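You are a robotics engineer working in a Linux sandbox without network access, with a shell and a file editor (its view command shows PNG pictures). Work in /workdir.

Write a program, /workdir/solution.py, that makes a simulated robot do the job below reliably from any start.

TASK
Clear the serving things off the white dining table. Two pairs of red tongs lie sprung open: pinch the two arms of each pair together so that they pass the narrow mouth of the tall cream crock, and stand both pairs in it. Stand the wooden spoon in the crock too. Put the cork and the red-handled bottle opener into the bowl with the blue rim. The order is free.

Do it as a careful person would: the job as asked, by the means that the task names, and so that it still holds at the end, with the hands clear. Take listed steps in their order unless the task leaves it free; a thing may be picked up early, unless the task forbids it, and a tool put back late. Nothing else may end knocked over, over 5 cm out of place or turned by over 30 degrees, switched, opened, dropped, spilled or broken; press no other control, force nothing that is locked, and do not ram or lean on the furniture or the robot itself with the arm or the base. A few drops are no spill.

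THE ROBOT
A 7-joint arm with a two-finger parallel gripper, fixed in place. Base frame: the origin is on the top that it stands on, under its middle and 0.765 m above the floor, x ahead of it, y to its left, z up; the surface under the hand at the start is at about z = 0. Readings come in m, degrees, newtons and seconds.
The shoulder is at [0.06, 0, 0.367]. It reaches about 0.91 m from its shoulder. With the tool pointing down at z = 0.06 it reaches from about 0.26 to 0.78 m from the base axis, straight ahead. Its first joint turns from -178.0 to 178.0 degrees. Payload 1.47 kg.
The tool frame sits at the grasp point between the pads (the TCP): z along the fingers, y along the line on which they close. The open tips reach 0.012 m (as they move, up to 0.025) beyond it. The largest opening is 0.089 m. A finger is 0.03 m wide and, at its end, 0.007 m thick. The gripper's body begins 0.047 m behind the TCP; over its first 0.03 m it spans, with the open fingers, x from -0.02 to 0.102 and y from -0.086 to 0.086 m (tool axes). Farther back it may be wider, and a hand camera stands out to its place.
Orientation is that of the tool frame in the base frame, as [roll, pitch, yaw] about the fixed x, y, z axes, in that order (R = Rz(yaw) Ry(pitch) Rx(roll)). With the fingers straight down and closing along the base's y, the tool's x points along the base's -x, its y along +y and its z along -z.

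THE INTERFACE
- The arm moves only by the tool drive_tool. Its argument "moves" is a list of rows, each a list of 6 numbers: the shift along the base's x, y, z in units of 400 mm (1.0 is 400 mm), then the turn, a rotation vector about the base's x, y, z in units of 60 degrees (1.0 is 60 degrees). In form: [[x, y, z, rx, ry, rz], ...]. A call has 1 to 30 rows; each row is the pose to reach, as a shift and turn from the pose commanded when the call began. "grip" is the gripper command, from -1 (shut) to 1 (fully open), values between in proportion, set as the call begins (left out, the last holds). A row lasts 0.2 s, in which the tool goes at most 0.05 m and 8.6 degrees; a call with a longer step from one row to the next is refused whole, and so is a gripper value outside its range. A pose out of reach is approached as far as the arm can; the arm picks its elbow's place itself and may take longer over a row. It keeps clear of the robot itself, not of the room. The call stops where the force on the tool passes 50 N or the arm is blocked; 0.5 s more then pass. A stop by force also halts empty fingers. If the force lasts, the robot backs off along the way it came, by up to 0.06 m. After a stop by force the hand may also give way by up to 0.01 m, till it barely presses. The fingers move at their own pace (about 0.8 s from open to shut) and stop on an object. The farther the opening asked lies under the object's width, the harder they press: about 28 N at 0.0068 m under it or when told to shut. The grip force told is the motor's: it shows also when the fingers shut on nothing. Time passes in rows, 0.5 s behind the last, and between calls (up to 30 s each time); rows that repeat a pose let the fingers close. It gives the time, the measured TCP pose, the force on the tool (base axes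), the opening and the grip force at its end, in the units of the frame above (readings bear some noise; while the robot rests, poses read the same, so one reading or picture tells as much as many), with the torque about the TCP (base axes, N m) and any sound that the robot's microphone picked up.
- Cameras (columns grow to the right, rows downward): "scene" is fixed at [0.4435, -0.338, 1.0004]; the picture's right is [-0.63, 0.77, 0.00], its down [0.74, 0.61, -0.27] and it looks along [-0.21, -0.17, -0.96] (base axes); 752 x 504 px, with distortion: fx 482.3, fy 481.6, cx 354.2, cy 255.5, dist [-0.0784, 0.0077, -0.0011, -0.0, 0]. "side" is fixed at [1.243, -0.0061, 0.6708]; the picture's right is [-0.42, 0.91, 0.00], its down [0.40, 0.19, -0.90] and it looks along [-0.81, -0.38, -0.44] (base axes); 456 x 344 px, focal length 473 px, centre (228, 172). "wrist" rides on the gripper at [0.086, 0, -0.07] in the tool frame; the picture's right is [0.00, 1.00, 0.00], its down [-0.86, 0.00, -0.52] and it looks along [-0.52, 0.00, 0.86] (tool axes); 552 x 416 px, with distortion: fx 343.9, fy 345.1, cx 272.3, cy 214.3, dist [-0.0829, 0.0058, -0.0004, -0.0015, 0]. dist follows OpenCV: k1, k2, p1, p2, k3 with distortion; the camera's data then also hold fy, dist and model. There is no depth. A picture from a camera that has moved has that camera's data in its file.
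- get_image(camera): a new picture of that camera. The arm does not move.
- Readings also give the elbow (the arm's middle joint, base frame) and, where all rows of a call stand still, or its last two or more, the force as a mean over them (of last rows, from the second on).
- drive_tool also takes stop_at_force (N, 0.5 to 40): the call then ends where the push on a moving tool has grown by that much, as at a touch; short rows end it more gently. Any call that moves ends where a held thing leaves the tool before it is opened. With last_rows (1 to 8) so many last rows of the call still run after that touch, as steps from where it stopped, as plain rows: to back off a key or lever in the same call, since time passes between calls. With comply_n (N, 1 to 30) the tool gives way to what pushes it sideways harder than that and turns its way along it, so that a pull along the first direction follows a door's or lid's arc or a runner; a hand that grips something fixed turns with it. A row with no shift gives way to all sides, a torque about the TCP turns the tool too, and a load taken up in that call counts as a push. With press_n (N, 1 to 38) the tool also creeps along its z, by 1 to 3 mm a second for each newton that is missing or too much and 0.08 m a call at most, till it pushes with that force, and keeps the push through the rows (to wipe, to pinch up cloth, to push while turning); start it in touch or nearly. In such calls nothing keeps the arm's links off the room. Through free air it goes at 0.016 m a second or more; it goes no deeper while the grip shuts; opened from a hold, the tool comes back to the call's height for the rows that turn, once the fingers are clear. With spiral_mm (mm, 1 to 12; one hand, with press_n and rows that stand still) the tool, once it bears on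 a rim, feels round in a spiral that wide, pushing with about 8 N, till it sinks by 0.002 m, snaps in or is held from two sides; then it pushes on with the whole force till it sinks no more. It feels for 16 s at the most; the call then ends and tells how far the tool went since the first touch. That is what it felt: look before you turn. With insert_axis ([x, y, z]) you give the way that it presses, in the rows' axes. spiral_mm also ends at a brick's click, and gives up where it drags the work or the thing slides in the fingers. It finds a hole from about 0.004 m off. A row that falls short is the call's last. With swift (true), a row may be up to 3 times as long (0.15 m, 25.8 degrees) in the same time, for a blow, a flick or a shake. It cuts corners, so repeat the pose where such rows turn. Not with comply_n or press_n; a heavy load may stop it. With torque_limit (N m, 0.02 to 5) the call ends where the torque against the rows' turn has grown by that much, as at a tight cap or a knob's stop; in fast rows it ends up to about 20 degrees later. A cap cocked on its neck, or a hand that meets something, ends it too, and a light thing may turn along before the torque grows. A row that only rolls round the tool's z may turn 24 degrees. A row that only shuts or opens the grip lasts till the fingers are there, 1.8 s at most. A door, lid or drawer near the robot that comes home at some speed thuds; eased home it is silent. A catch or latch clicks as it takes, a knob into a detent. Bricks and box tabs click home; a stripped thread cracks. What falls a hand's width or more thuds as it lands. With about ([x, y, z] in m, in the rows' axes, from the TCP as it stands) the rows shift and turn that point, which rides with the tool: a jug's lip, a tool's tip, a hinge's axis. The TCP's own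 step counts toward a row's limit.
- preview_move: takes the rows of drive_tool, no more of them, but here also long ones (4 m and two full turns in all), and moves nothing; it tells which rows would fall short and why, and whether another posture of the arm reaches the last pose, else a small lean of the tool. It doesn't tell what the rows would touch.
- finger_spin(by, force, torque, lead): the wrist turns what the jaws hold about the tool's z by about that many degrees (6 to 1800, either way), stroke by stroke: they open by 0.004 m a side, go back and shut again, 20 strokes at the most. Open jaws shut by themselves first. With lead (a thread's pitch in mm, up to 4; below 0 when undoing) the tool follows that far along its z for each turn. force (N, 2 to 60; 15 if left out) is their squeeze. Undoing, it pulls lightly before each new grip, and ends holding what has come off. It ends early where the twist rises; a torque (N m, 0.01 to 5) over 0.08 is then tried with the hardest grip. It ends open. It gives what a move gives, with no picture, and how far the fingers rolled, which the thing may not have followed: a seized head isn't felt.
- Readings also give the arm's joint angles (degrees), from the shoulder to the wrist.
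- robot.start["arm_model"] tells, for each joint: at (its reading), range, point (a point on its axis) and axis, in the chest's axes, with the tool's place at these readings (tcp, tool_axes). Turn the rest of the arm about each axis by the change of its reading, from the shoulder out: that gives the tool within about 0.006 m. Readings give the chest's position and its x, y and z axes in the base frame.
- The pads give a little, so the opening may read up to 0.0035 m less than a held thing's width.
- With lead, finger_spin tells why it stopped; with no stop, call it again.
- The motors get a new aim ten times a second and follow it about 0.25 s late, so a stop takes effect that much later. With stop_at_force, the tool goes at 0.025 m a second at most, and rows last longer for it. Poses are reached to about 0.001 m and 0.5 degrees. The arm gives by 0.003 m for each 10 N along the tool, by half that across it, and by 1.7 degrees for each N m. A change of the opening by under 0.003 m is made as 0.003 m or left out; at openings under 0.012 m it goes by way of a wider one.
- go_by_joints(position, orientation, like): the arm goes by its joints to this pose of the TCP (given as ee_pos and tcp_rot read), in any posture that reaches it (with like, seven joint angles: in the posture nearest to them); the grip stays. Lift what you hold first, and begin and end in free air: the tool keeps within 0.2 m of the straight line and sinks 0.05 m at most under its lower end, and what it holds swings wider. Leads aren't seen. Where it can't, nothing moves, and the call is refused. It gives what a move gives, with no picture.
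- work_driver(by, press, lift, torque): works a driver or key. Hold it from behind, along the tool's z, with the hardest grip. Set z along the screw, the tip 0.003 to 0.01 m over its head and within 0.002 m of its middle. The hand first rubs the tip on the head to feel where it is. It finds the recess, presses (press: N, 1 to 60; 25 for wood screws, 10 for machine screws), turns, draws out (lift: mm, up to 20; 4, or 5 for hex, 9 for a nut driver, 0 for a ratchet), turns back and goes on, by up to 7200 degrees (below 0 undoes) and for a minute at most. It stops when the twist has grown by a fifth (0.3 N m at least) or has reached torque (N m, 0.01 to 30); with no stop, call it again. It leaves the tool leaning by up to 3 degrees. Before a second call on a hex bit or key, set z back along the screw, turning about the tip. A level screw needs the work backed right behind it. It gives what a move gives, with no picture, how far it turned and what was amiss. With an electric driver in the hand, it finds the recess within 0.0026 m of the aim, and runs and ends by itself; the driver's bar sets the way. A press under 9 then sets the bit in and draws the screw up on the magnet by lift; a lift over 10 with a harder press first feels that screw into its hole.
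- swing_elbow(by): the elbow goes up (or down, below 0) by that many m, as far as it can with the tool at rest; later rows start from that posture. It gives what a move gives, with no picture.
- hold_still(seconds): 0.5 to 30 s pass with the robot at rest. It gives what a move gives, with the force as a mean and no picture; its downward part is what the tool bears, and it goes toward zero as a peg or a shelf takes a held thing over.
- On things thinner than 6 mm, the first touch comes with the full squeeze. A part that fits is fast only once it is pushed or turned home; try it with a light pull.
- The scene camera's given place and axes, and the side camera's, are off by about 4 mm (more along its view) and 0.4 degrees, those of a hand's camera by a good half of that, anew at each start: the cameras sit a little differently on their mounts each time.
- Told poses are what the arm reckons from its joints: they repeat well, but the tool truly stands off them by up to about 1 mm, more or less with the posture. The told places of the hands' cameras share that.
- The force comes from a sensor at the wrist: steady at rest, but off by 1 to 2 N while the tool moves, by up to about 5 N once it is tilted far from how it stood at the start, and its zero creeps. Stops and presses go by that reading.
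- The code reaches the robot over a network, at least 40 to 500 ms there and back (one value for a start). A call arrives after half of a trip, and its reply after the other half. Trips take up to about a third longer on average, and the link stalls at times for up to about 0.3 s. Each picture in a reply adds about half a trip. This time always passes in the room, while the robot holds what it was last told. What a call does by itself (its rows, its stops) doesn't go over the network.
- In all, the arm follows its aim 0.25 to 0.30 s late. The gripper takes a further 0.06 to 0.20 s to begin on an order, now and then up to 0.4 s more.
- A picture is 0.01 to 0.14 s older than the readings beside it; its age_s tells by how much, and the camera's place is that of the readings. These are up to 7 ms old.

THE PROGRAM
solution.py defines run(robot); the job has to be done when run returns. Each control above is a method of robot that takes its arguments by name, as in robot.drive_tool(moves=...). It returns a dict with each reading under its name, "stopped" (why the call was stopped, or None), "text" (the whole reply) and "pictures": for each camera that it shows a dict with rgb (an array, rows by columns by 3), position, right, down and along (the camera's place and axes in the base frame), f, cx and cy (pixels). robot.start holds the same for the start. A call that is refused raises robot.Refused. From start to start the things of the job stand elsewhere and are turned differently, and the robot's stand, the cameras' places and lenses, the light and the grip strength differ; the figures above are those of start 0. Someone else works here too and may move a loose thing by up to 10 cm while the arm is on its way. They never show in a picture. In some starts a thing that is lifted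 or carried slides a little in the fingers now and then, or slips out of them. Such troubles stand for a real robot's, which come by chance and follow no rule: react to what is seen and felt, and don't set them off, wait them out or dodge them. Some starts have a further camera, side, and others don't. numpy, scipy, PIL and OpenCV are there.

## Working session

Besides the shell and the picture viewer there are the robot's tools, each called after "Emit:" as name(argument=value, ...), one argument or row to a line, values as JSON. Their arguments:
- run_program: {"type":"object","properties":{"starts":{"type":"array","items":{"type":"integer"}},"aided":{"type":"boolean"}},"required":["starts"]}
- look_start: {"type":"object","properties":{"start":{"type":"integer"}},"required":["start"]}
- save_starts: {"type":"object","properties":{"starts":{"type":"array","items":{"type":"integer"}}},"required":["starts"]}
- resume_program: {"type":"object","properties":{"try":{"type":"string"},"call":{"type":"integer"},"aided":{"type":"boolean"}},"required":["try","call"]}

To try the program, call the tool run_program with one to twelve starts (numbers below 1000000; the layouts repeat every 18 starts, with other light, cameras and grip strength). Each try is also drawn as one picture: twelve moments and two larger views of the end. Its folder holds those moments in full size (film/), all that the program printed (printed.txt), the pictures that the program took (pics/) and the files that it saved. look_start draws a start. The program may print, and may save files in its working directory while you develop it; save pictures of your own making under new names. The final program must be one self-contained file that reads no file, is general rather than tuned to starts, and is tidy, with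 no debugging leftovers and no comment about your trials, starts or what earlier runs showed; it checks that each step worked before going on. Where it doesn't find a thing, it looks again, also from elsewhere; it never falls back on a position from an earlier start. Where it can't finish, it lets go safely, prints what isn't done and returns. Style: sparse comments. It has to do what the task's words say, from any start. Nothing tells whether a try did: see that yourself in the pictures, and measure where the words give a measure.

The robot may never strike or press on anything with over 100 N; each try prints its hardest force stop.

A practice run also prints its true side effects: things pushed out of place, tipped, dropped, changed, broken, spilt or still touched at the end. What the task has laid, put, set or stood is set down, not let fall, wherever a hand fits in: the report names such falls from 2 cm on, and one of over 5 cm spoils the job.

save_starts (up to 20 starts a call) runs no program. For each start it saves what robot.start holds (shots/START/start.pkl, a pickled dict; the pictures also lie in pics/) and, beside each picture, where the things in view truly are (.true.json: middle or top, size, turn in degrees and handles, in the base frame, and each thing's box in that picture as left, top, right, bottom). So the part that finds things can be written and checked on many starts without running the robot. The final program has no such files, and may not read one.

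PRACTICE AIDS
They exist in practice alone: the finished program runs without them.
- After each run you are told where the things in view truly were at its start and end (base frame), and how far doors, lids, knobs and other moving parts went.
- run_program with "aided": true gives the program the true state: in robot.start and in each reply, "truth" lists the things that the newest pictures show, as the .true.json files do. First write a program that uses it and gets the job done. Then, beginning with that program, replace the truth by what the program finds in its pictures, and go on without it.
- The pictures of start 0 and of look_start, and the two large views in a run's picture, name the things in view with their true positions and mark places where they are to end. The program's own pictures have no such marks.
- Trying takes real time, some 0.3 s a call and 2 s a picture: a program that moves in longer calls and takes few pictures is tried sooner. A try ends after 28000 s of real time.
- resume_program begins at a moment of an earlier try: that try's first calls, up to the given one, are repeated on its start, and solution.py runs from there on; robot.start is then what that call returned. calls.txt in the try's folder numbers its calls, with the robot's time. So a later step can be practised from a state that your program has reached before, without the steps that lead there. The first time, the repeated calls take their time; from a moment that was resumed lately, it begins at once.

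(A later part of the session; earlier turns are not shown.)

```bash
cd /workdir && ls -la . src dev runs && cat src/10_base.py src/20_motion.py
```

```text
.:
total 68
drwxr-xr-x  9 agent agent  4096 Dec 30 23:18 .
drwxr-xr-x 22 root  root   4096 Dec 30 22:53 ..
drwxr-xr-x  2 agent agent  4096 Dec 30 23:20 dev
drwxr-xr-x  2 agent agent  4096 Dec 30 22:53 pics
drwxr-xr-x  8 agent agent  4096 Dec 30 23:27 runs
drwxr-xr-x 19 agent agent  4096 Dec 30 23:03 shots
-rw-r--r--  1 agent agent 30489 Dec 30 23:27 solution.py
drwxr-xr-x  2 agent agent  4096 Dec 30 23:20 src
drwxr-xr-x  3 agent agent  4096 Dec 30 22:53 start0
drwxr-xr-x  2 agent agent  4096 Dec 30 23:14 v

dev:
total 1792
drwxr-xr-x 2 agent agent    4096 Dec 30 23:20 .
drwxr-xr-x 9 agent agent    4096 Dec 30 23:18 ..
-rw-r--r-- 1 agent agent    2418 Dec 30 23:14 carve.py
-rw-r--r-- 1 agent agent     724 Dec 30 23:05 k0.py
-rw-r--r-- 1 agent agent    1884 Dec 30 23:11 kin.py
-rw-r--r-- 1 agent agent     789 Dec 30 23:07 mont.py
-rw-r--r-- 1 agent agent     747 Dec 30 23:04 ov2.py
-rw-r--r-- 1 agent agent    1001 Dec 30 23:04 overview.py
-rw-r--r-- 1 agent agent    4148 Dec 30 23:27 phys.py
-rw-r--r-- 1 agent agent     611 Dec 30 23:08 t1.py
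-rw-r--r-- 1 agent agent     634 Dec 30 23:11 t2.py
-rw-r--r-- 1 agent agent    2864 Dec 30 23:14 t3.py
-rw-r--r-- 1 agent agent     979 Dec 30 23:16 t4.py
-rw-r--r-- 1 agent agent    1016 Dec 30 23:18 t5.py
-rw-r--r-- 1 agent agent    1074 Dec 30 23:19 t6.py
-rw-r--r-- 1 agent agent    1770 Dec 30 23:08 u.py
-rw-r--r-- 1 agent agent 1765051 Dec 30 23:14 vox.pkl

runs:
total 32
drwxr-xr-x 8 agent agent 4096 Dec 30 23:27 .
drwxr-xr-x 9 agent agent 4096 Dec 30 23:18 ..
drwxr-xr-x 4 agent agent 4096 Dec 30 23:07 002_start13
drwxr-xr-x 4 agent agent 4096 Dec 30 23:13 003_start11
drwxr-xr-x 4 agent agent 4096 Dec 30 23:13 003_start15
drwxr-xr-x 4 agent agent 4096 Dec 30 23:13 003_start2
drwxr-xr-x 4 agent agent 4096 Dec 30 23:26 004_start13
drwxr-xr-x 4 agent agent 4096 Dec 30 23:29 005_start13

src:
total 44
drwxr-xr-x 2 agent agent 4096 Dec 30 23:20 .
drwxr-xr-x 9 agent agent 4096 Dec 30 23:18 ..
-rw-r--r-- 1 agent agent 9481 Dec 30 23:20 10_base.py
-rw-r--r-- 1 agent agent 7796 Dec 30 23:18 20_motion.py
-rw-r--r-- 1 agent agent 4896 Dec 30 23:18 25_things.py
-rw-r--r-- 1 agent agent 4168 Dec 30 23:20 35_plan.py
"""Clears the table: tongs and spoon into the crock, cork and bottle opener into the bowl."""
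import itertools

import cv2
import numpy as np
from scipy.optimize import least_squares
from scipy.sparse.csgraph import dijkstra
from scipy.spatial import cKDTree
from scipy.spatial.transform import Rotation

X, Y, Z = np.eye(3)
rad = np.radians
inv = np.linalg.inv
norm = np.linalg.norm


class Trouble(Exception):
    """A step did not work or cannot be done."""


# ---------------------------------------------------------------- geometry

def unit(v):
    return v / norm(v, axis=-1, keepdims=True)


def heading(angle):
    return np.array([np.cos(angle), np.sin(angle), 0.0])


def pose(place=(0, 0, 0), turn=(0, 0, 0)):
    T = np.eye(4)
    T[:3, :3] = Rotation.from_rotvec(turn).as_matrix()
    T[:3, 3] = place
    return T


def frame(place, x, z):
    """The pose whose x axis is x and whose z axis is as near to z as can be."""
    x = unit(np.asarray(x, float))
    y = unit(np.cross(z, x))
    T = np.eye(4)
    T[:3] = np.c_[x, y, np.cross(x, y), place]
    return T


def carry(T, points):
    return points @ T[..., :3, :3].swapaxes(-1, -2) + T[..., None, :3, 3]


def spot(T, point):
    return T[:3, :3] @ point + T[:3, 3]


def raised(T, height):
    return pose(height * Z) @ T


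def turn_between(A, B):
    return Rotation.from_matrix(B[..., :3, :3] @ A[..., :3, :3].swapaxes(-1, -2)).as_rotvec()


def blend(A, B, t):
    T = pose(turn=t * turn_between(A, B)) @ A
    T[:3, 3] = (1 - t) * A[:3, 3] + t * B[:3, 3]
    return T


def circle(radius, z=0.0, n=24):
    a = np.arange(n) * 2 * np.pi / n
    return np.c_[radius * np.cos(a), radius * np.sin(a), np.full(n, z)]


def revolve(profile, step=0.004):
    """Surface points of a round thing with this (radius, height) profile."""
    rings = [p for a, b in zip(profile, profile[1:])
             for p in np.linspace(a, b, int(norm(np.subtract(a, b)) / step) + 2)]
    return np.concatenate([circle(r, z, int(2 * np.pi * r / step) + 1) for r, z in rings])


# ---------------------------------------------------------------- the arm

# Covering spheres in mm: link, x, y, z (from the shoulder, all joints at zero), radius.
LINKS = np.array([
    (0, 0, 0, -67, 55), (0, 0, 0, 0, 60), (1, 0, 65, 0, 58), (1, 0, 65, 53, 56), (1, 0, 45, 103, 56),
    (1, 0, 10, 153, 52), (1, 0, 0, 193, 50), (2, 10, 0, 223, 52), (2, 30, 15, 263, 55), (2, 52, 20, 293, 57),
    (3, 52, -50, 293, 55), (3, 15, -50, 323, 54), (3, -15, -45, 363, 54), (3, -25, -15, 403, 50),
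    (3, -25, 0, 443, 46), (4, -25, 0, 478, 46), (4, -25, -35, 518, 40), (4, -25, -55, 558, 38),
    (4, -25, -60, 598, 38), (4, -25, -55, 636, 44), (5, -25, 14, 636, 52), (5, -60, 10, 636, 50),
    (5, -101, 0, 631, 48), (5, -101, 0, 673, 43), (5, -101, 0, 713, 43)])
# In the tool frame: the gripper's body, its plug box and the camera on its stalk.
PALM = np.array([s for y in (-1, 1) for s in (
    (0, 14 * y, -130, 39), (0, 16 * y, -100, 38), (0, 22 * y, -70, 27),
    (-42, 10 * y, -88, 22), (-42, 10 * y, -112, 22))]
    + [(90, 0, -77, 22), (68, 0, -98, 12), (50, 0, -112, 12)]) / 1000
OPEN = 0.089
FINGER_HALF = 0.015


def finger_reach(opening):
    """How far the tips stand beyond the TCP; they swing on 55 mm links."""
    return np.sqrt(0.055 ** 2 - (opening / 2 - 0.009) ** 2) - 0.030


def hand_spheres(opening):
    """Rows of x, y, z, radius and the room to keep, in the tool frame."""
    tip, half = finger_reach(opening), opening / 2
    rows = [(*s, 0.006) for s in PALM]
    for side in (-1, 1):
        rows += [(x, side * (half + out), tip - back, r, 0.0) for x in (-0.011, 0, 0.011)
                 for out, back, r in ((.0035, .004, .004), (.004, .014, .0045), (.005, .026, .006), (.009, .04, .009))]
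        rows += [(0, side * (half + 0.021), tip - 0.061, 0.019, 0.003),
                 (0, side * (half / 2 + 0.03), tip / 2 - 0.07, 0.019, 0.003)]
    return np.array(rows)


class Arm:
    def __init__(self, start):
        model = start["arm_model"]
        chest = np.eye(4)
        chest[:3] = np.c_[np.transpose(start["chest axes"]), start["chest position"]]
        self.low, self.high = rad(model["range"]).T
        self.tool = chest @ frame(model["tcp"], model["tool_axes"][0], model["tool_axes"][2])
        self._set_joints(carry(chest, np.array(model["point"])), unit(np.array(model["axis"]) @ chest[:3, :3].T))
        zero = self.frames(-rad(model["at"]))
        self.tool = zero[7]
        self._set_joints(*self._joints(zero))
        self.shoulder = self.point[1]

    def _set_joints(self, point, axis):
        self.point, self.axis = point, axis
        self.cross = np.array([np.cross(np.eye(3), a) for a in axis])

    def _joints(self, F):
        R = F[..., :7, :3, :3]
        return (R @ self.point[..., None])[..., 0] + F[..., :7, :3, 3], (R @ self.axis[..., None])[..., 0]

    def frames(self, q):
        """The motions of the seven links, then the tool's pose."""
        a = q[..., None, None]
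        R = np.eye(3) + np.sin(a) * self.cross + (1 - np.cos(a)) * (self.cross @ self.cross)
        F = np.zeros(q.shape[:-1] + (8, 4, 4))
        F[..., :7, :3, :3] = R
        F[..., :7, :3, 3] = self.point - (R @ self.point[..., None])[..., 0]
        F[..., 3, 3] = 1
        F[..., 7, :, :] = self.tool
        for j in range(1, 8):
            F[..., j, :, :] = F[..., j - 1, :, :] @ F[..., j, :, :]
        return F

    def tool_at(self, q):
        return self.frames(q)[..., 7, :, :]

    def solve(self, T, q, rounds):
        """Least-motion inverse kinematics for a batch; also tells which postures arrived."""
        for _ in range(rounds):
            F = self.frames(q)
            miss = np.c_[T[..., :3, 3] - F[:, 7, :3, 3], 0.3 * turn_between(F[:, 7], T)]
            point, axis = self._joints(F)
            J = np.concatenate([np.cross(axis, F[:, 7:, :3, 3] - point), 0.3 * axis], -1)
            step = (J @ np.linalg.solve(J.swapaxes(1, 2) @ J + 1e-4 * np.eye(6), miss[..., None]))[..., 0]
            q = np.clip(q + step / np.maximum(1, np.abs(step).max(1, keepdims=True) / 0.5), self.low, self.high)
        return q, norm(miss, axis=1) < 0.001

    def seeds(self, T, rng):
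        away = T[:, :3, 3] - 0.2 * T[:, :3, 2] - self.shoulder
        swing = rng.uniform(-1, 1, (len(T), 1))
        q = rad(rng.uniform([-10, 10, -10, 40, -100, -70, -140], [10, 50, 10, 120, 100, 130, 140], (len(T), 7))
                + swing * [-50, 0, 95, 0, -60, 0, 0] + np.abs(swing) * [0, 50, 0, 0, 0, 0, 0])
        q[:, 0] += np.arctan2(away[:, 1], away[:, 0])
        return q

    def spheres(self, F, hand):
        """Centres, radii and the room to keep, for the links and the given spheres of the tool."""
        links = F[..., LINKS[:, 0], :3, :]
        centres = (links[..., :3] @ (LINKS[:, 1:4] / 1000 + self.shoulder)[..., None])[..., 0] + links[..., 3]
        return (np.concatenate([centres, carry(F[..., 7, :, :], hand[:, :3])], -2),
                np.r_[LINKS[:, 4] / 1000, hand[:, 3]], np.r_[np.full(len(LINKS), 0.012), hand[:, 4]])

    @staticmethod
    def own_room(centres, radii):
        """The gap between what the wrist carries and the arm up to its forearm."""
        near, far = centres[..., :18, :], centres[..., len(LINKS) + 6:, :]
        squared = ((near ** 2).sum(-1)[..., None] + (far ** 2).sum(-1)[..., None, :]
                   - 2 * near @ far.swapaxes(-1, -2))
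        return (np.sqrt(np.abs(squared)) - radii[:18, None] - radii[len(LINKS) + 6:]).min((-1, -2))


# ---------------------------------------------------------------- obstacles

STAND = np.array([(-0.17, -0.15, -0.1), (0.15, 0.23, 0.11)])
BOUQUET_TOP, BOUQUET_RADIUS, VASE_RADIUS = 0.435, 0.145, 0.047
FAR = 0.05


class Room:
    """Free space: above the table, beside the robot's stand, the bouquet and a cloud of small things."""

    def __init__(self, bouquet, cloud=()):
        self.bouquet = bouquet
        self.tree = cKDTree(np.concatenate([[(9, 9, 9)], *cloud]))

    def distance(self, P):
        z = P[..., 2]
        stand = norm(np.maximum(np.maximum(STAND[0] - P, P - STAND[1]), 0), axis=-1)
        column = np.hypot(np.hypot(P[..., 0] - 0.06, P[..., 1]), np.maximum(z - 0.3, 0)) - 0.065
        r = norm(P[..., :2] - self.bouquet, axis=-1)
        side, top = r - BOUQUET_RADIUS + 0.02, z - BOUQUET_TOP + 0.02
        crown = np.where((side > 0) & (top > 0), np.hypot(side, top), np.maximum(side, top)) - 0.02
        crown = np.maximum(crown, 0.64 * (r - 0.05) - 0.77 * (z - 0.235))
        vase = np.maximum(r - VASE_RADIUS, z - 0.3)
        return np.minimum.reduce([stand, column, crown, vase])

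    def gap(self, P, radii, keep):
        """The least spare room of sets of spheres, up to FAR."""
        need = radii + keep
        gaps = np.minimum(self.distance(P), P[..., 2]) - need
        for group, reach in ((need > 0.03, 0.08), (need <= 0.03, 0.03)):
            low = group & (P[..., 2] < 0.31 + reach + FAR)
            near = self.tree.query(P[low], distance_upper_bound=reach + FAR)[0]
            gaps[low] = np.minimum(gaps[low], near - np.broadcast_to(need, gaps.shape)[low])
        return np.minimum(gaps.min(-1), FAR)

    def hand_gap(self, T, hand):
        return self.gap(carry(T, hand[:, :3]), hand[:, 3], hand[:, 4])

    def arm_gap(self, arm, q, hand):
        centres, radii, keep = arm.spheres(arm.frames(q), hand)
        return np.minimum(self.gap(centres[..., 5:, :], radii[5:], keep[5:]), arm.own_room(centres, radii))


# ---------------------------------------------------------------- planning

JOINT_WEIGHT = np.array([1.2, 1.2, 0.8, 0.8, 0.5, 0.5, 0.35])


def joint_distance(a, b):
    return norm((a - b) * JOINT_WEIGHT, axis=-1)


class Planner:
    def __init__(self, arm):
        self.arm = arm
        self.rng = np.random.default_rng(1)

    def postures(self, room, tracks, hand, prices=None, limit=60, tries=20):
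        """Clear postures for tracks of tool poses: the track's number, the joints along it, and a cost.

        A track begins in free air. Tracks that the hand itself cannot follow are sorted out first;
        of the others, the cheapest are tried."""
        arm = self.arm
        tracks = np.array(tracks)
        prices = np.zeros(len(tracks)) if prices is None else np.array(prices, float)
        wrist = tracks[..., :3, 3] - 0.247 * tracks[..., :3, 2]
        able = np.flatnonzero(norm(wrist - arm.shoulder, axis=-1).max(1) < 0.715)
        gaps = room.hand_gap(tracks[able], hand).min(1) if len(able) else np.zeros(0)
        able = able[gaps > 0]
        which = np.repeat(able[np.argsort(prices[able], kind="stable")[:limit]], tries)
        if len(which):
            q, ok = arm.solve(tracks[which, 0], arm.seeds(tracks[which, 0], self.rng), 22)
            which, path = which[ok], [q[ok]]
        if not len(which):
            return which, np.zeros((0, tracks.shape[1], 7)), np.zeros(0)
        good = np.ones(len(which), bool)
        for k in range(1, tracks.shape[1]):
            q, ok = arm.solve(tracks[which, k], path[-1], 6)
            good &= ok & (np.abs(q - path[-1]).max(1) < rad(30))
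            path.append(q)
        path = np.stack(path, 1)
        slack = np.minimum(path - arm.low, arm.high - path).min((1, 2))
        good &= (slack > rad(12)) & (path[..., 3].min(1) > rad(26)) & (np.abs(path[..., 2]).max(1) < rad(110))
        which, path, slack = which[good], path[good], slack[good]
        if not len(which):
            return which, path, np.zeros(0)
        gap = room.arm_gap(arm, path, hand).min(1)
        links = room.arm_gap(arm, path, hand[:7]).min(1)
        cost = (prices[which] + 25 * np.maximum(0.03 - links, 0) + 3 * np.maximum(rad(30) - slack, 0)
                + 2 * np.maximum(rad(45) - path[..., 3].min(1), 0) + 0.15 * np.abs(path[:, 0, [2, 4]]).sum(1))
        return which[gap > 0], path[gap > 0], cost[gap > 0]

    def route(self, room, a, b, hand, toll=None):
        """Joint waypoints from a to b, by a lazily checked roadmap; toll prices the tool's poses."""
        arm, rng = self.arm, self.rng
        spare = np.minimum(room.arm_gap(arm, np.array([a, b]), hand) - 0.002, 0.02)

        def price(p, q):
            way = np.linspace(p, q, int(joint_distance(p, q) / 0.045) + 3)
            need = np.minimum(0.02, np.minimum(spare[0] + 0.05 * joint_distance(way, a),
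                                               spare[1] + 0.05 * joint_distance(way, b)))
            if (room.arm_gap(arm, way, hand) < need).any():
                return np.inf
            return 0.15 + joint_distance(p, q) * (1 + (toll(arm.tool_at(way)) if toll else 0))

        direct = price(a, b)
        if direct < 0.2 + 1.15 * joint_distance(a, b):
            return [a, b]
        A, B = arm.tool_at(a), arm.tool_at(b)
        for count, spread in ((120, 0.25), (260, 0.6)):
            t = np.clip(rng.uniform(-0.2, 1.2, count), 0, 1)
            seeds = a + t[:, None] * (b - a)
            poses = np.array([pose(rng.normal(0, 0.15 * spread, 3) + rng.uniform(0, 0.2 + spread / 3) * Z)
                              @ blend(A, B, s) for s in t])
            nodes = np.r_[arm.solve(poses, seeds, 12)[0],
                          seeds + rng.normal(0, spread, (count, 7)) - rng.uniform(0, 0.6, (count, 1)) * np.eye(7)[1]]
            nodes = nodes[(np.minimum(nodes - arm.low, arm.high - nodes).min(1) > rad(10)) & (nodes[:, 3] > rad(22))]
            nodes = np.r_[[a, b], nodes[room.arm_gap(arm, nodes, hand) > 0.025]]
            cost = 0.15 + joint_distance(nodes[:, None], nodes)
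            if toll:
                own = np.array([toll(T[None]) for T in arm.tool_at(nodes)])
                cost += (cost - 0.15) * (own[:, None] + own) / 2
            known = np.zeros(cost.shape, bool)
            cost[0, 1], known[0, 1] = direct, True
            for _ in range(900):
                total, before = dijkstra(cost, indices=0, return_predecessors=True)
                if not np.isfinite(total[1]):
                    break
                way = [1]
                while way[0]:
                    way.insert(0, before[way[0]])
                open_edges = [(i, j) for i, j in zip(way, way[1:]) if not known[i, j]]
                if not open_edges:
                    return list(nodes[way])
                for i, j in open_edges:
                    cost[i, j] = cost[j, i] = min(price(nodes[i], nodes[j]), np.inf)
                    known[i, j] = known[j, i] = True
            if np.isfinite(direct):
                return [a, b]
        raise Trouble("no clear way for the arm")


# ---------------------------------------------------------------- driving

class Driver:
    def __init__(self, robot, arm):
        self.robot, self.arm = robot, arm
        self.reading = robot.start

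    @property
    def tool(self):
        turn = Rotation.from_euler("xyz", self.reading["tcp_rot"], degrees=True)
        return pose(self.reading["ee_pos"], turn.as_rotvec())

    @property
    def joints(self):
        return rad(self.reading["joint angles"])

    @property
    def opening(self):
        return self.reading["grip_width"]

    @property
    def force(self):
        return np.array(self.reading["force"])

    def rest(self, seconds=0.5):
        self.reading = self.robot.hold_still(seconds=seconds)

    def grip(self, opening):
        order = float(np.clip(2 * opening / OPEN - 1, -1, 1))
        self.reading = self.robot.drive_tool(moves=[[0] * 6] * 3, grip=order)

    def through(self, poses, speed=0.12, guard=None):
        """Straight moves through these poses; tells why the robot stopped early, or None."""
        rows, last = [], self.tool
        for T in poses:
            steps = max(norm(T[:3, 3] - last[:3, 3]) / (0.2 * speed),
                        norm(turn_between(last, T)) / min(rad(7), 0.9 * speed))
            rows += [blend(last, T, t) for t in np.linspace(0, 1, int(steps) + 2)[1:]]
            last = T
        rows.append(last)
        options = {"stop_at_force": guard} if guard else {}
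        for part in np.array_split(rows, -(-len(rows) // 30)):
            here = self.tool
            moves = np.c_[(part[:, :3, 3] - here[:3, 3]) / 0.4, turn_between(here, part) / rad(60)]
            self.reading = self.robot.drive_tool(moves=moves.tolist(), **options)
            if self.reading["stopped"]:
                return self.reading["stopped"]
        return None

    def follow(self, waypoints):
        """Joint moves in short legs; tells why the robot stopped early, or None."""
        for a, b in zip(waypoints, waypoints[1:]):
            legs = int(np.abs((b - a) * JOINT_WEIGHT).max() / rad(30)) + 1
            for q in np.linspace(a, b, legs + 1)[1:]:
                T = self.arm.tool_at(q)
                angles = Rotation.from_matrix(T[:3, :3]).as_euler("xyz", degrees=True)
                try:
                    self.reading = self.robot.go_by_joints(position=T[:3, 3].tolist(), orientation=angles.tolist(),
                                                           like=np.degrees(q).tolist())
                except self.robot.Refused:
                    self.through(self.arm.tool_at(np.linspace(self.joints, q, 6)[1:]))
                if self.reading["stopped"]:
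                    return self.reading["stopped"]
        return None
```

```bash
cd /workdir && cat src/25_things.py src/35_plan.py dev/phys.py dev/u.py dev/mont.py
```

```text
# ---------------------------------------------------------------- the things

CROCK_RIM, CROCK_FLOOR, CROCK_NECK = 0.200, 0.005, 0.0365
CROCK = revolve([(0.056, 0.01), (0.056, 0.16), (0.046, 0.182), (0.045, 0.2), (0.04, 0.201), (CROCK_NECK, 0.188)], 0.006)
BOWL_RIM, BOWL_RADIUS = 0.065, 0.0655
BOWL_INSIDE = np.array([(0, 0.01), (0.025, 0.011), (0.042, 0.018), (0.054, 0.035), (0.063, BOWL_RIM)])
BOWL = revolve([*BOWL_INSIDE, (0.067, BOWL_RIM), (0.058, 0.03)])
TONGS_OPEN, TONGS_SHUT = rad(6.0), rad(-0.7)


def rod(x0, r0, x1, r1):
    return np.r_[circle(r0, x0, 10), circle(r1, x1, 10)][:, [2, 0, 1]]


def plate(outline, thickness):
    """An upright plate, from (x, half height) pairs."""
    return np.array([(x, y * thickness / 2, z * h) for x, h in outline for y in (-1, 1) for z in (-1, 1)])


def tongs_parts(spread):
    """The red parts, then the steel ones; the hinge is the origin, the tips lie along x."""
    red, steel = [np.r_[circle(0.008, z, 10), circle(0.008, z * 0.75, 10)] for z in (-0.0145, 0.0145)], []
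    ring = circle(0.006, 0, 8) - 0.0105 * X
    red += [np.r_[[a, b]].repeat(6, 0) + np.tile(0.0015 * np.r_[np.eye(3), -np.eye(3)], (2, 1))
            for a, b in zip(ring[1:], ring[2:])]
    for side in (-1, 1):
        arm = pose(turn=side * spread * Z) @ pose(side * 0.0056 * Y)
        red += [carry(arm, plate([(0.019, 0.009), (0.162, 0.009)], 0.0045)),
                carry(arm, plate([(0.206, 0.007), (0.228, 0.0145), (0.245, 0.0145), (0.256, 0.009), (0.261, 0.002)], 0.0035))]
        steel += [carry(arm, plate([(a, 0.008), (b, 0.008)], 0.002)) for a, b in ((0, 0.019), (0.162, 0.206))]
    return red, steel


def spoon_parts():
    oval = circle(1, 0, 16) * (0.043, 0.024, 0)
    return [rod(0.001, 0.006, 0.217, 0.0053), np.r_[oval + (0.256, 0, 0.009), 0.6 * oval + (0.256, 0, -0.004)]], []


def opener_parts():
    head = np.array([(x, y * s, z) for x, y in ((0.1, 0.008), (0.11, 0.02), (0.14, 0.018))
                     for s in (-1, 1) for z in (-0.003, 0.003)])
    return [np.r_[rod(0, 0.007, 0.012, 0.0105), rod(0.035, 0.011, 0.088, 0.008)]], [rod(0.088, 0.007, 0.1, 0.006), head]


def cork_parts():
    return [rod(-0.022, 0.0115, 0.022, 0.0115)], []


def fill(parts, step=0.005):
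    """Points all over convex parts."""
    points = np.concatenate([np.linspace(a, b, int(norm(a - b) / step * 1.5) + 2)
                             for part in parts for a, b in itertools.combinations(part, 2)])
    return points[np.unique(np.round(points / step), axis=0, return_index=True)[1]]


def chain(*runs):
    """Spheres along x, as (from, to, radius) runs."""
    return np.array([(x, 0, 0, r, 0.0) for a, b, r in runs for x in np.linspace(a, b, int((b - a) / 0.025) + 2)])


class Kind:
    """Shape and handling of one kind of thing. Its x axis runs to the end that goes in first."""

    def __init__(self, name, colour, parts, height, ends, balance, station, widths, spheres, pinched=None):
        self.name, self.colour = name, colour
        self.parts, self.held_parts = parts, pinched or parts
        self.cloud = fill(parts[0] + parts[1])
        self.held_cloud = fill(self.held_parts[0] + self.held_parts[1])
        self.height = height
        self.back, self.tip = ends
        self.balance, self.station = balance, station
        self.held_width, self.span = widths
        self.spheres = spheres


TONGS = Kind("tongs", "red", tongs_parts(TONGS_OPEN), 0.015, (-0.018, 0.261), 0.115, 0.03, (0.015, 0.052),
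             chain((0, 0.25, 0.015)), tongs_parts(TONGS_SHUT))
SPOON = Kind("wooden spoon", "wood", spoon_parts(), 0.006, (0, 0.299), 0.165, 0.022, (0.012, 0.038),
             chain((0, 0.21, 0.008), (0.24, 0.275, 0.024)))
OPENER = Kind("bottle opener", "red", opener_parts(), 0.011, (0, 0.14), 0.065, 0.055, (0.021, 0.048),
              chain((0.01, 0.09, 0.011), (0.12, 0.12, 0.021)))
CORK = Kind("cork", "wood", cork_parts(), 0.0115, (-0.022, 0.022), 0.0, 0.0, (0.023, 0.05),
            chain((-0.011, 0.011, 0.016)))


class Thing:
    def __init__(self, kind, at):
        self.kind, self.at = kind, at

    @property
    def cloud(self):
        return carry(self.at, self.kind.cloud)

    @property
    def middle(self):
        return spot(self.at, self.kind.balance * X)


def tool_on(point, along, pitch, flip, lowest):
    """The tool over a point, closing across 'along', with its z 'pitch' down from that direction.

    The pads cover the point as well as they can without the tips going under 'lowest'."""
    z = np.cos(pitch) * along - np.sin(pitch) * Z
    x = np.sin(pitch) * along + np.cos(pitch) * Z
    height = point[2] - lowest
    inside = min(FINGER_HALF, height / 2 / max(abs(x[2]), 1e-6))
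    depth = min((height - inside * abs(x[2])) / -z[2], 0.014)
    place = point + (FINGER_HALF - inside) * np.sign(x[2]) * x + (depth - finger_reach(0.018)) * z
    return frame(place, flip * x, z)


# ---------------------------------------------------------------- ways to take and to set down

def about(point, turn):
    return pose(point) @ pose(turn=turn) @ pose(-np.asarray(point))


def shifted(T, shift):
    return pose(shift) @ T


def track_to(T, back):
    return [shifted(T, back), shifted(T, back / 2), T]


def grips(thing, anyhow=False):
    """Tool poses that take the thing, with prices; 'anyhow' asks for those that only serve to move it."""
    kind, at = thing.kind, thing.at
    along = unit(at[:3, 0] * (1, 1, 0) + 1e-9)
    if kind is CORK and abs(at[2, 0]) > 0.7:
        point = at[:3, 3] + 0.012 * Z
        return [(tool_on(point, heading(rad(a)), rad(pitch), flip, point[2] - 0.012), abs(pitch - 60) / 100)
                for a in range(0, 360, 15) for pitch in (90, 75, 60, 48, 38) for flip in (1, -1)]
    rolls, pitches = (0,), (45, 60, 75, 90, 105, 120, 135)
    if kind is CORK:
        stations, ideal = (0,), (0, 90)
    elif kind is OPENER:
        stations, ideal, rolls = (0.025, 0.04, 0.055, 0.07), (0.045, 90), (0, -10, 10, -18, 18)
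    elif anyhow:
        stations, ideal = (0.03, 0.06, 0.09, 0.115) + (0.15, 0.19) * (kind is SPOON), (kind.balance, 90)
    else:
        stations, pitches, ideal = (kind.station,), (45, 52, 60, 68, 76), (kind.station, 52 if kind is TONGS else 60)
    found = []
    for station, pitch, roll, flip in itertools.product(stations, pitches, rolls, (1, -1)):
        point = spot(at, station * X)
        lowest = 0.002 + max(point[2] - kind.height, 0) + (kind.span / 2 + 0.005) * abs(np.sin(rad(roll)))
        T = about(point, rad(roll) * along) @ tool_on(point, along, rad(pitch), flip, lowest)
        found.append((T, 6 * abs(station - ideal[0]) + abs(pitch - ideal[1]) / 100 + abs(roll) / 40
                      + 0.4 * (flip < 0 and kind in (TONGS, SPOON))))
    return found


def grip_opening(kind, grip):
    """Wide enough to come down around the thing where this grip (its pose in the tool) takes it."""
    station = max(inv(grip)[0, 3], 0)
    return kind.span + (max(station - kind.station, 0) * 2 * TONGS_OPEN if kind is TONGS else 0)


def bowl_floor(radius):
    return np.where(radius < 0.069, np.interp(radius, *BOWL_INSIDE.T), 0)


def bowl_tracks(kind, grip, bowl, others):
    """Tool tracks that lay the held thing in the bowl, with prices."""
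    poses = []
    for a in rad(np.arange(0, 360, 15)):
        if kind is CORK:
            for pitch, flip, out in itertools.product((90, 75, 62, 50, 40), (1, -1), (0.0, 0.012, 0.022)):
                T = tool_on(np.zeros(3), heading(a), rad(pitch), flip, -1) @ grip
                T[:3, 3] = out * heading(a)
                poses.append((T, 0.0))
        else:
            for slope, roll in itertools.product((24, 33, -24, -33), (0, -20, 20, -35, 35, -50, 50)):
                T = pose(turn=a * Z) @ pose(turn=rad(slope) * Y) @ pose(turn=rad(roll) * X)
                T[:3, 3] = -np.sign(slope) * (0.017 + 0.0007 * (abs(slope) - 24)) * heading(a) - 0.07 * T[:3, 0]
                poses.append((T, abs(roll) / 100 + 0.2 * (slope < 0)))
    tracks, prices = [], []
    for T, price in poses:
        cloud = carry(T, kind.cloud)
        T = shifted(T, np.r_[bowl, (bowl_floor(norm(cloud[:, :2], axis=1)) - cloud[:, 2]).max()])
        price += 40 * spot(T, kind.balance * X)[2]
        for other in others:
            price += 25 * max(0.018 - norm(carry(T, kind.cloud) - other.middle, axis=1).min(), 0)
        for drop in (0.002, 0.009):
            tool = raised(T, drop) @ inv(grip)
            tracks.append(track_to(tool, 0.085 * Z))
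            prices.append(price + 50 * drop)
    return tracks, prices


def standing(kind, crock, bearing, foot, neck):
    """The thing's pose with its tip on the crock's floor at 'foot' and its axis through 'neck' at the rim.

    Both are offsets in the axes of the bearing, along which the tool points."""
    floor = pose((*crock, 0), bearing * Z)
    low, high = spot(floor, (*foot, CROCK_FLOOR)), spot(floor, (*neck, CROCK_RIM))
    return frame(low, low - high, -heading(bearing)) @ pose(-kind.tip * X)


def drawn_out(T, length):
    return T @ pose(-length * X)


import pickle
def from_truth(t):
    c=np.array(t.get('centre',t.get('top'))); a=rad(t['yaw']); n=t['name']; P=lambda z: pose((c[0],c[1],z),a*Z)
    if n=='tongs': return Thing(TONGS,P(c[2])@pose(turn=-rad(t['tilt'])*Y)@pose((-.1265,-.0148,0)))
    if n=='wooden spoon': return Thing(SPOON,P(.006)@pose((-.1495,0,0)))
    if n=='bottle opener': return Thing(OPENER,P(.011)@pose((-.07,0,0)))
    if n=='wine cork': return Thing(CORK,frame(c,Z,X))
def run(robot):
    np.set_printoptions(precision=3,suppress=True,linewidth=170)
    arm=Arm(robot.start); d=Driver(robot,arm); pl=Planner(arm)
    tr=robot.start['truth']; N={t['name']:t for t in tr}
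    things=[x for x in map(from_truth,[t for t in tr if 'yaw' in t]) if x]
    crock=np.array(N['crock']['top'][:2] if 'crock' in N else N['utensil crock']['centre'][:2]); bowl=np.array(N['breakfast bowl']['centre'][:2]); bq=bowl+[-.191,.446]
    def room(*skip): return Room(bq,[CROCK+[*crock,0],BOWL+[*bowl,0]]+[t.cloud for t in things if t not in skip])
    def show(tag,*cams):
        for c in cams: r=robot.get_image(camera=c)
        print(tag,d.reading['time'],'w',d.opening,d.reading['finger_force'],'F',d.force,d.reading['stopped'])
        if cams: print('    ',[(t['name'][:6],t['centre'],t['yaw'],t['tilt'],t['foot_top_z']) for t in r['truth'] if 'tilt' in t and t['foot_top_z'][1]>.05 and t['name'][:4] in('tong','wood','bott','wine')])
    def go(rm,q,hand):
        w=pl.route(rm,d.joints,q,hand); s=d.follow(w); 
        if s: print('STOP',s)
    def best(rm,tracks,hand,prices=None,**k):
        w,path,c=pl.postures(rm,tracks,hand,prices,**k); c=c+.4*joint_distance(path[:,0],d.joints); i=np.argmin(c); return tracks[w[i]],path[i]
    tongs=[t for t in things if t.kind is TONGS]; sp=[t for t in things if t.kind is SPOON][0]
    v=crock-arm.shoulder[:2]; bearing=np.arctan2(v[1],v[0])-rad(20)
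    for th,(foot,neck,lfoot,lneck) in zip((tongs[0],sp,tongs[1]),(((.008,0),(.008,0),(.008,0),(.021,0)),((.006,0),(-.012,0),(.006,0),(.005,.026)),((-.018,0),(-.018,0),(-.018,0),(-.018,0)))):
        k=th.kind; G=grips(th); rm=room(th)
        if k is SPOON: G=[(tool_on(spot(th.at,.019*X),th.at[:3,0],rad(90),-1,.001),0)]
        track,path=best(rm,[track_to(T,.07*Z) for T,p in G],hand_spheres(k.span),[p*3 for T,p in G])
        d.grip(k.span); go(room(),path[0],hand_spheres(k.span)); show('pre','wrist')
        d.through(track[1:],.05,6); show('at','wrist')
        d.grip(0); show('shut','wrist'); grip=inv(d.tool)@th.at; pass
        d.through([raised(d.tool,.08)],.06); show('lift','wrist','side')
        def fix():
            r=robot.get_image(camera='scene'); t=[t for t in r['truth'] if 'tilt' in t and t['name'][:4]==k.name[:4]]
            print('   scene',t and [(x['centre'],x['tilt']) for x in t], spot(d.tool@grip,(.1265 if k is TONGS else .1495)*X))
        fix()
        S=standing(k,crock,bearing,foot,neck); L=standing(k,crock,bearing,lfoot,lneck); gi=inv(grip)
        tr_=[drawn_out(S,x)@gi for x in (.3,.2,.1,0)]+[L@gi]
        held=np.c_[carry(grip,k.spheres[:,:3]),k.spheres[:,3:]]
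        track,path=best(rm,[tr_],hand_spheres(.03),tries=200)
        go(rm,path[0],np.r_[hand_spheres(.02),held]); show('top','wrist','side'); fix()
        d.through([tr_[1]],.04,4); show('mouth','wrist','side')
        d.through([drawn_out(S,.015)@gi],.025,4); show('near')
        d.through([drawn_out(S,-.008)@gi],.008,3); show('floor','wrist','side'); print('  z err',(d.tool@grip)[2,3]-S[2,3])
        dz=(d.tool@grip)[2,3]-S[2,3]+.002
        if dz>.03: return
        d.through([raised(L,dz)@gi],.03); show('lean')
        d.grip(.04 if k is TONGS else .026); show('open','wrist','side')
        d.through([d.tool@pose(-.07*Z)],.05); show('back','wrist','side','scene')
        th.at=L
        look=frame((*crock,.5),Z,heading(bearing))
        R=frame((0,0,0),np.cos(rad(45))*heading(bearing)+np.sin(rad(45))*Z,heading(bearing)*np.cos(rad(45))-Z*np.sin(rad(45)))
        T=shifted(R,np.r_[crock,.47]-R[:3,:3]@[.086,0,-.07])
        track,path=best(room(),[[T]],hand_spheres(OPEN),tries=200); d.grip(OPEN); go(room(),path[0],hand_spheres(OPEN)); show('look','wrist')
import json, cv2, numpy as np, pickle, glob, os
from mont import mont
np.set_printoptions(precision=4,suppress=True,linewidth=170)
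def load(p):
    p=p[:-4] if p.endswith('.png') else p
    j=p+'.json'
    if not os.path.exists(j):
        j=os.path.join(os.path.dirname(p),'000_'+p.split('_')[-1]+'.json')
    c=json.load(open(j)); c={k:(np.array(v) if isinstance(v,list) else v) for k,v in c.items()}
    c['rgb']=cv2.imread(p+'.png')[:,:,::-1].copy(); return c
def proj(c,P):
    d=np.asarray(P,float)-c['position']; z=d@c['along']; x=d@c['right']/z; y=d@c['down']/z
    k=c.get('dist',np.zeros(5)); r=x*x+y*y; g=1+k[0]*r+k[1]*r*r
    xd=x*g+2*k[2]*x*y+k[3]*(r+2*x*x); yd=y*g+k[2]*(r+2*y*y)+2*k[3]*x*y
    return np.stack([c['f']*xd+c['cx'],c.get('fy',c['f'])*yd+c['cy']],-1)
def rect(c,o,u,v,ur,vr,res=.0005,grid=.01):
    a=np.arange(*ur,res); b=np.arange(*vr,res)
    P=np.array(o)+a[None,:,None]*np.array(u)+b[:,None,None]*np.array(v)
    m=proj(c,P).astype(np.float32); im=cv2.remap(c['rgb'],m[...,0],m[...,1],cv2.INTER_CUBIC)[:,:,::-1].copy()
    if grid:
        o2=im.copy()
        for t in np.arange(np.ceil(ur[0]/grid),ur[1]/grid):
            x=int(round((t*grid-ur[0])/res)); cv2.line(o2,(x,0),(x,9999),(255,0,0) if t%5 else (0,160,0),1)
            if t%5==0: cv2.putText(im,f'{t*grid*1000:.0f}',(x+2,12),0,.45,(0,0,0),1);cv2.putText(o2,f'{t*grid*1000:.0f}',(x+2,12),0,.45,(0,0,0),1)
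        for t in np.arange(np.ceil(vr[0]/grid),vr[1]/grid):
            y=int(round((t*grid-vr[0])/res)); cv2.line(o2,(0,y),(9999,y),(255,0,0) if t%5 else (0,160,0),1)
            if t%5==0: cv2.putText(im,f'{t*grid*1000:.0f}',(2,y-2),0,.45,(0,0,0),1);cv2.putText(o2,f'{t*grid*1000:.0f}',(2,y-2),0,.45,(0,0,0),1)
        im=cv2.addWeighted(im,.7,o2,.3,0)
    return im
import sys, cv2, numpy as np, os
def mont(files,out,cols=3,scale=1.0):
    ims=[]
    for f in files:
        im=cv2.imread(f) if isinstance(f,str) else f.copy()
        if scale!=1: im=cv2.resize(im,None,fx=scale,fy=scale,interpolation=cv2.INTER_AREA if scale<1 else cv2.INTER_CUBIC)
        if isinstance(f,str): cv2.putText(im,os.path.basename(f)[:-4],(4,16),0,.5,(255,0,255),1)
        ims.append(im)
    h=max(i.shape[0] for i in ims); w=max(i.shape[1] for i in ims)
    ims=[cv2.copyMakeBorder(i,0,h-i.shape[0],0,w-i.shape[1],0) for i in ims]
    while len(ims)%cols: ims.append(ims[0]*0)
    cv2.imwrite(out,np.vstack([np.hstack(ims[k:k+cols]) for k in range(0,len(ims),cols)]),[1,90])
if __name__=='__main__':
    mont(sys.argv[4:],sys.argv[1],int(sys.argv[2]),float(sys.argv[3]))
```

```bash
cd /workdir && ls runs/005_start13/pics | grep png | tr '\n' ' '; cat runs/005_start13/printed.txt | cut -c1-260; python3 dev/mont.py v/a.jpg 3 1 $(ls runs/005_start13/pics/*wrist.png | tail -n 9)
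```

```text
000_scene.png 000_side.png 000_wrist.png 004_wrist.png 007_wrist.png 010_wrist.png 012_wrist.png 013_side.png 014_scene.png 021_wrist.png 022_side.png 023_scene.png 026_wrist.png 027_side.png 030_wrist.png 031_side.png pre 4.9 w 0.0518 0.1 F [-0.2  0.   0. ] None
     []
at 9.3 w 0.0518 0.0 F [-0.1  0.1  0.2] None
     []
shut 12.0 w 0.0148 25.8 F [ 0.8 -0.5  0.6] None
     []
lift 15.0 w 0.0148 26.1 F [ 0.1  0.1 -1.6] None
     [('tongs', [0.4, -0.334, 0.092], -142.0, 2, [0.073, 0.111])]
   scene [([0.4, -0.334, 0.092], 2), ([0.283, -0.304, 0.015], 0)] [ 0.399 -0.334  0.093]
top 26.7 w 0.0148 26.1 F [-0.3  0.3 -1.2] None
     [('tongs', [0.441, -0.666, 0.441], -28.0, 96, [0.304, 0.578])]
   scene [([0.441, -0.666, 0.441], 96), ([0.283, -0.304, 0.015], 0)] [ 0.439 -0.656  0.439]
mouth 33.4 w 0.0148 25.6 F [-0.2 -0.2 -1.3] None
     [('tongs', [0.44, -0.667, 0.341], -31.0, 96, [0.204, 0.478])]
near 36.1 w 0.0148 25.7 F [-0.2 -0.4 -0.4] stopped in row 4: the force on the tool changed by as much as was asked; the commanded pose now lies on the row's line, as far along as the tool got
floor 37.8 w 0.0148 26.1 F [-0.2  0.3  0.3] stopped in row 4: the force on the tool changed by as much as was asked; the commanded pose now lies on the row's line, as far along as the tool got
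     [('tongs', [0.44, -0.667, 0.335], -30.0, 96, [0.198, 0.472])]
  z err 0.19432767548274976
```

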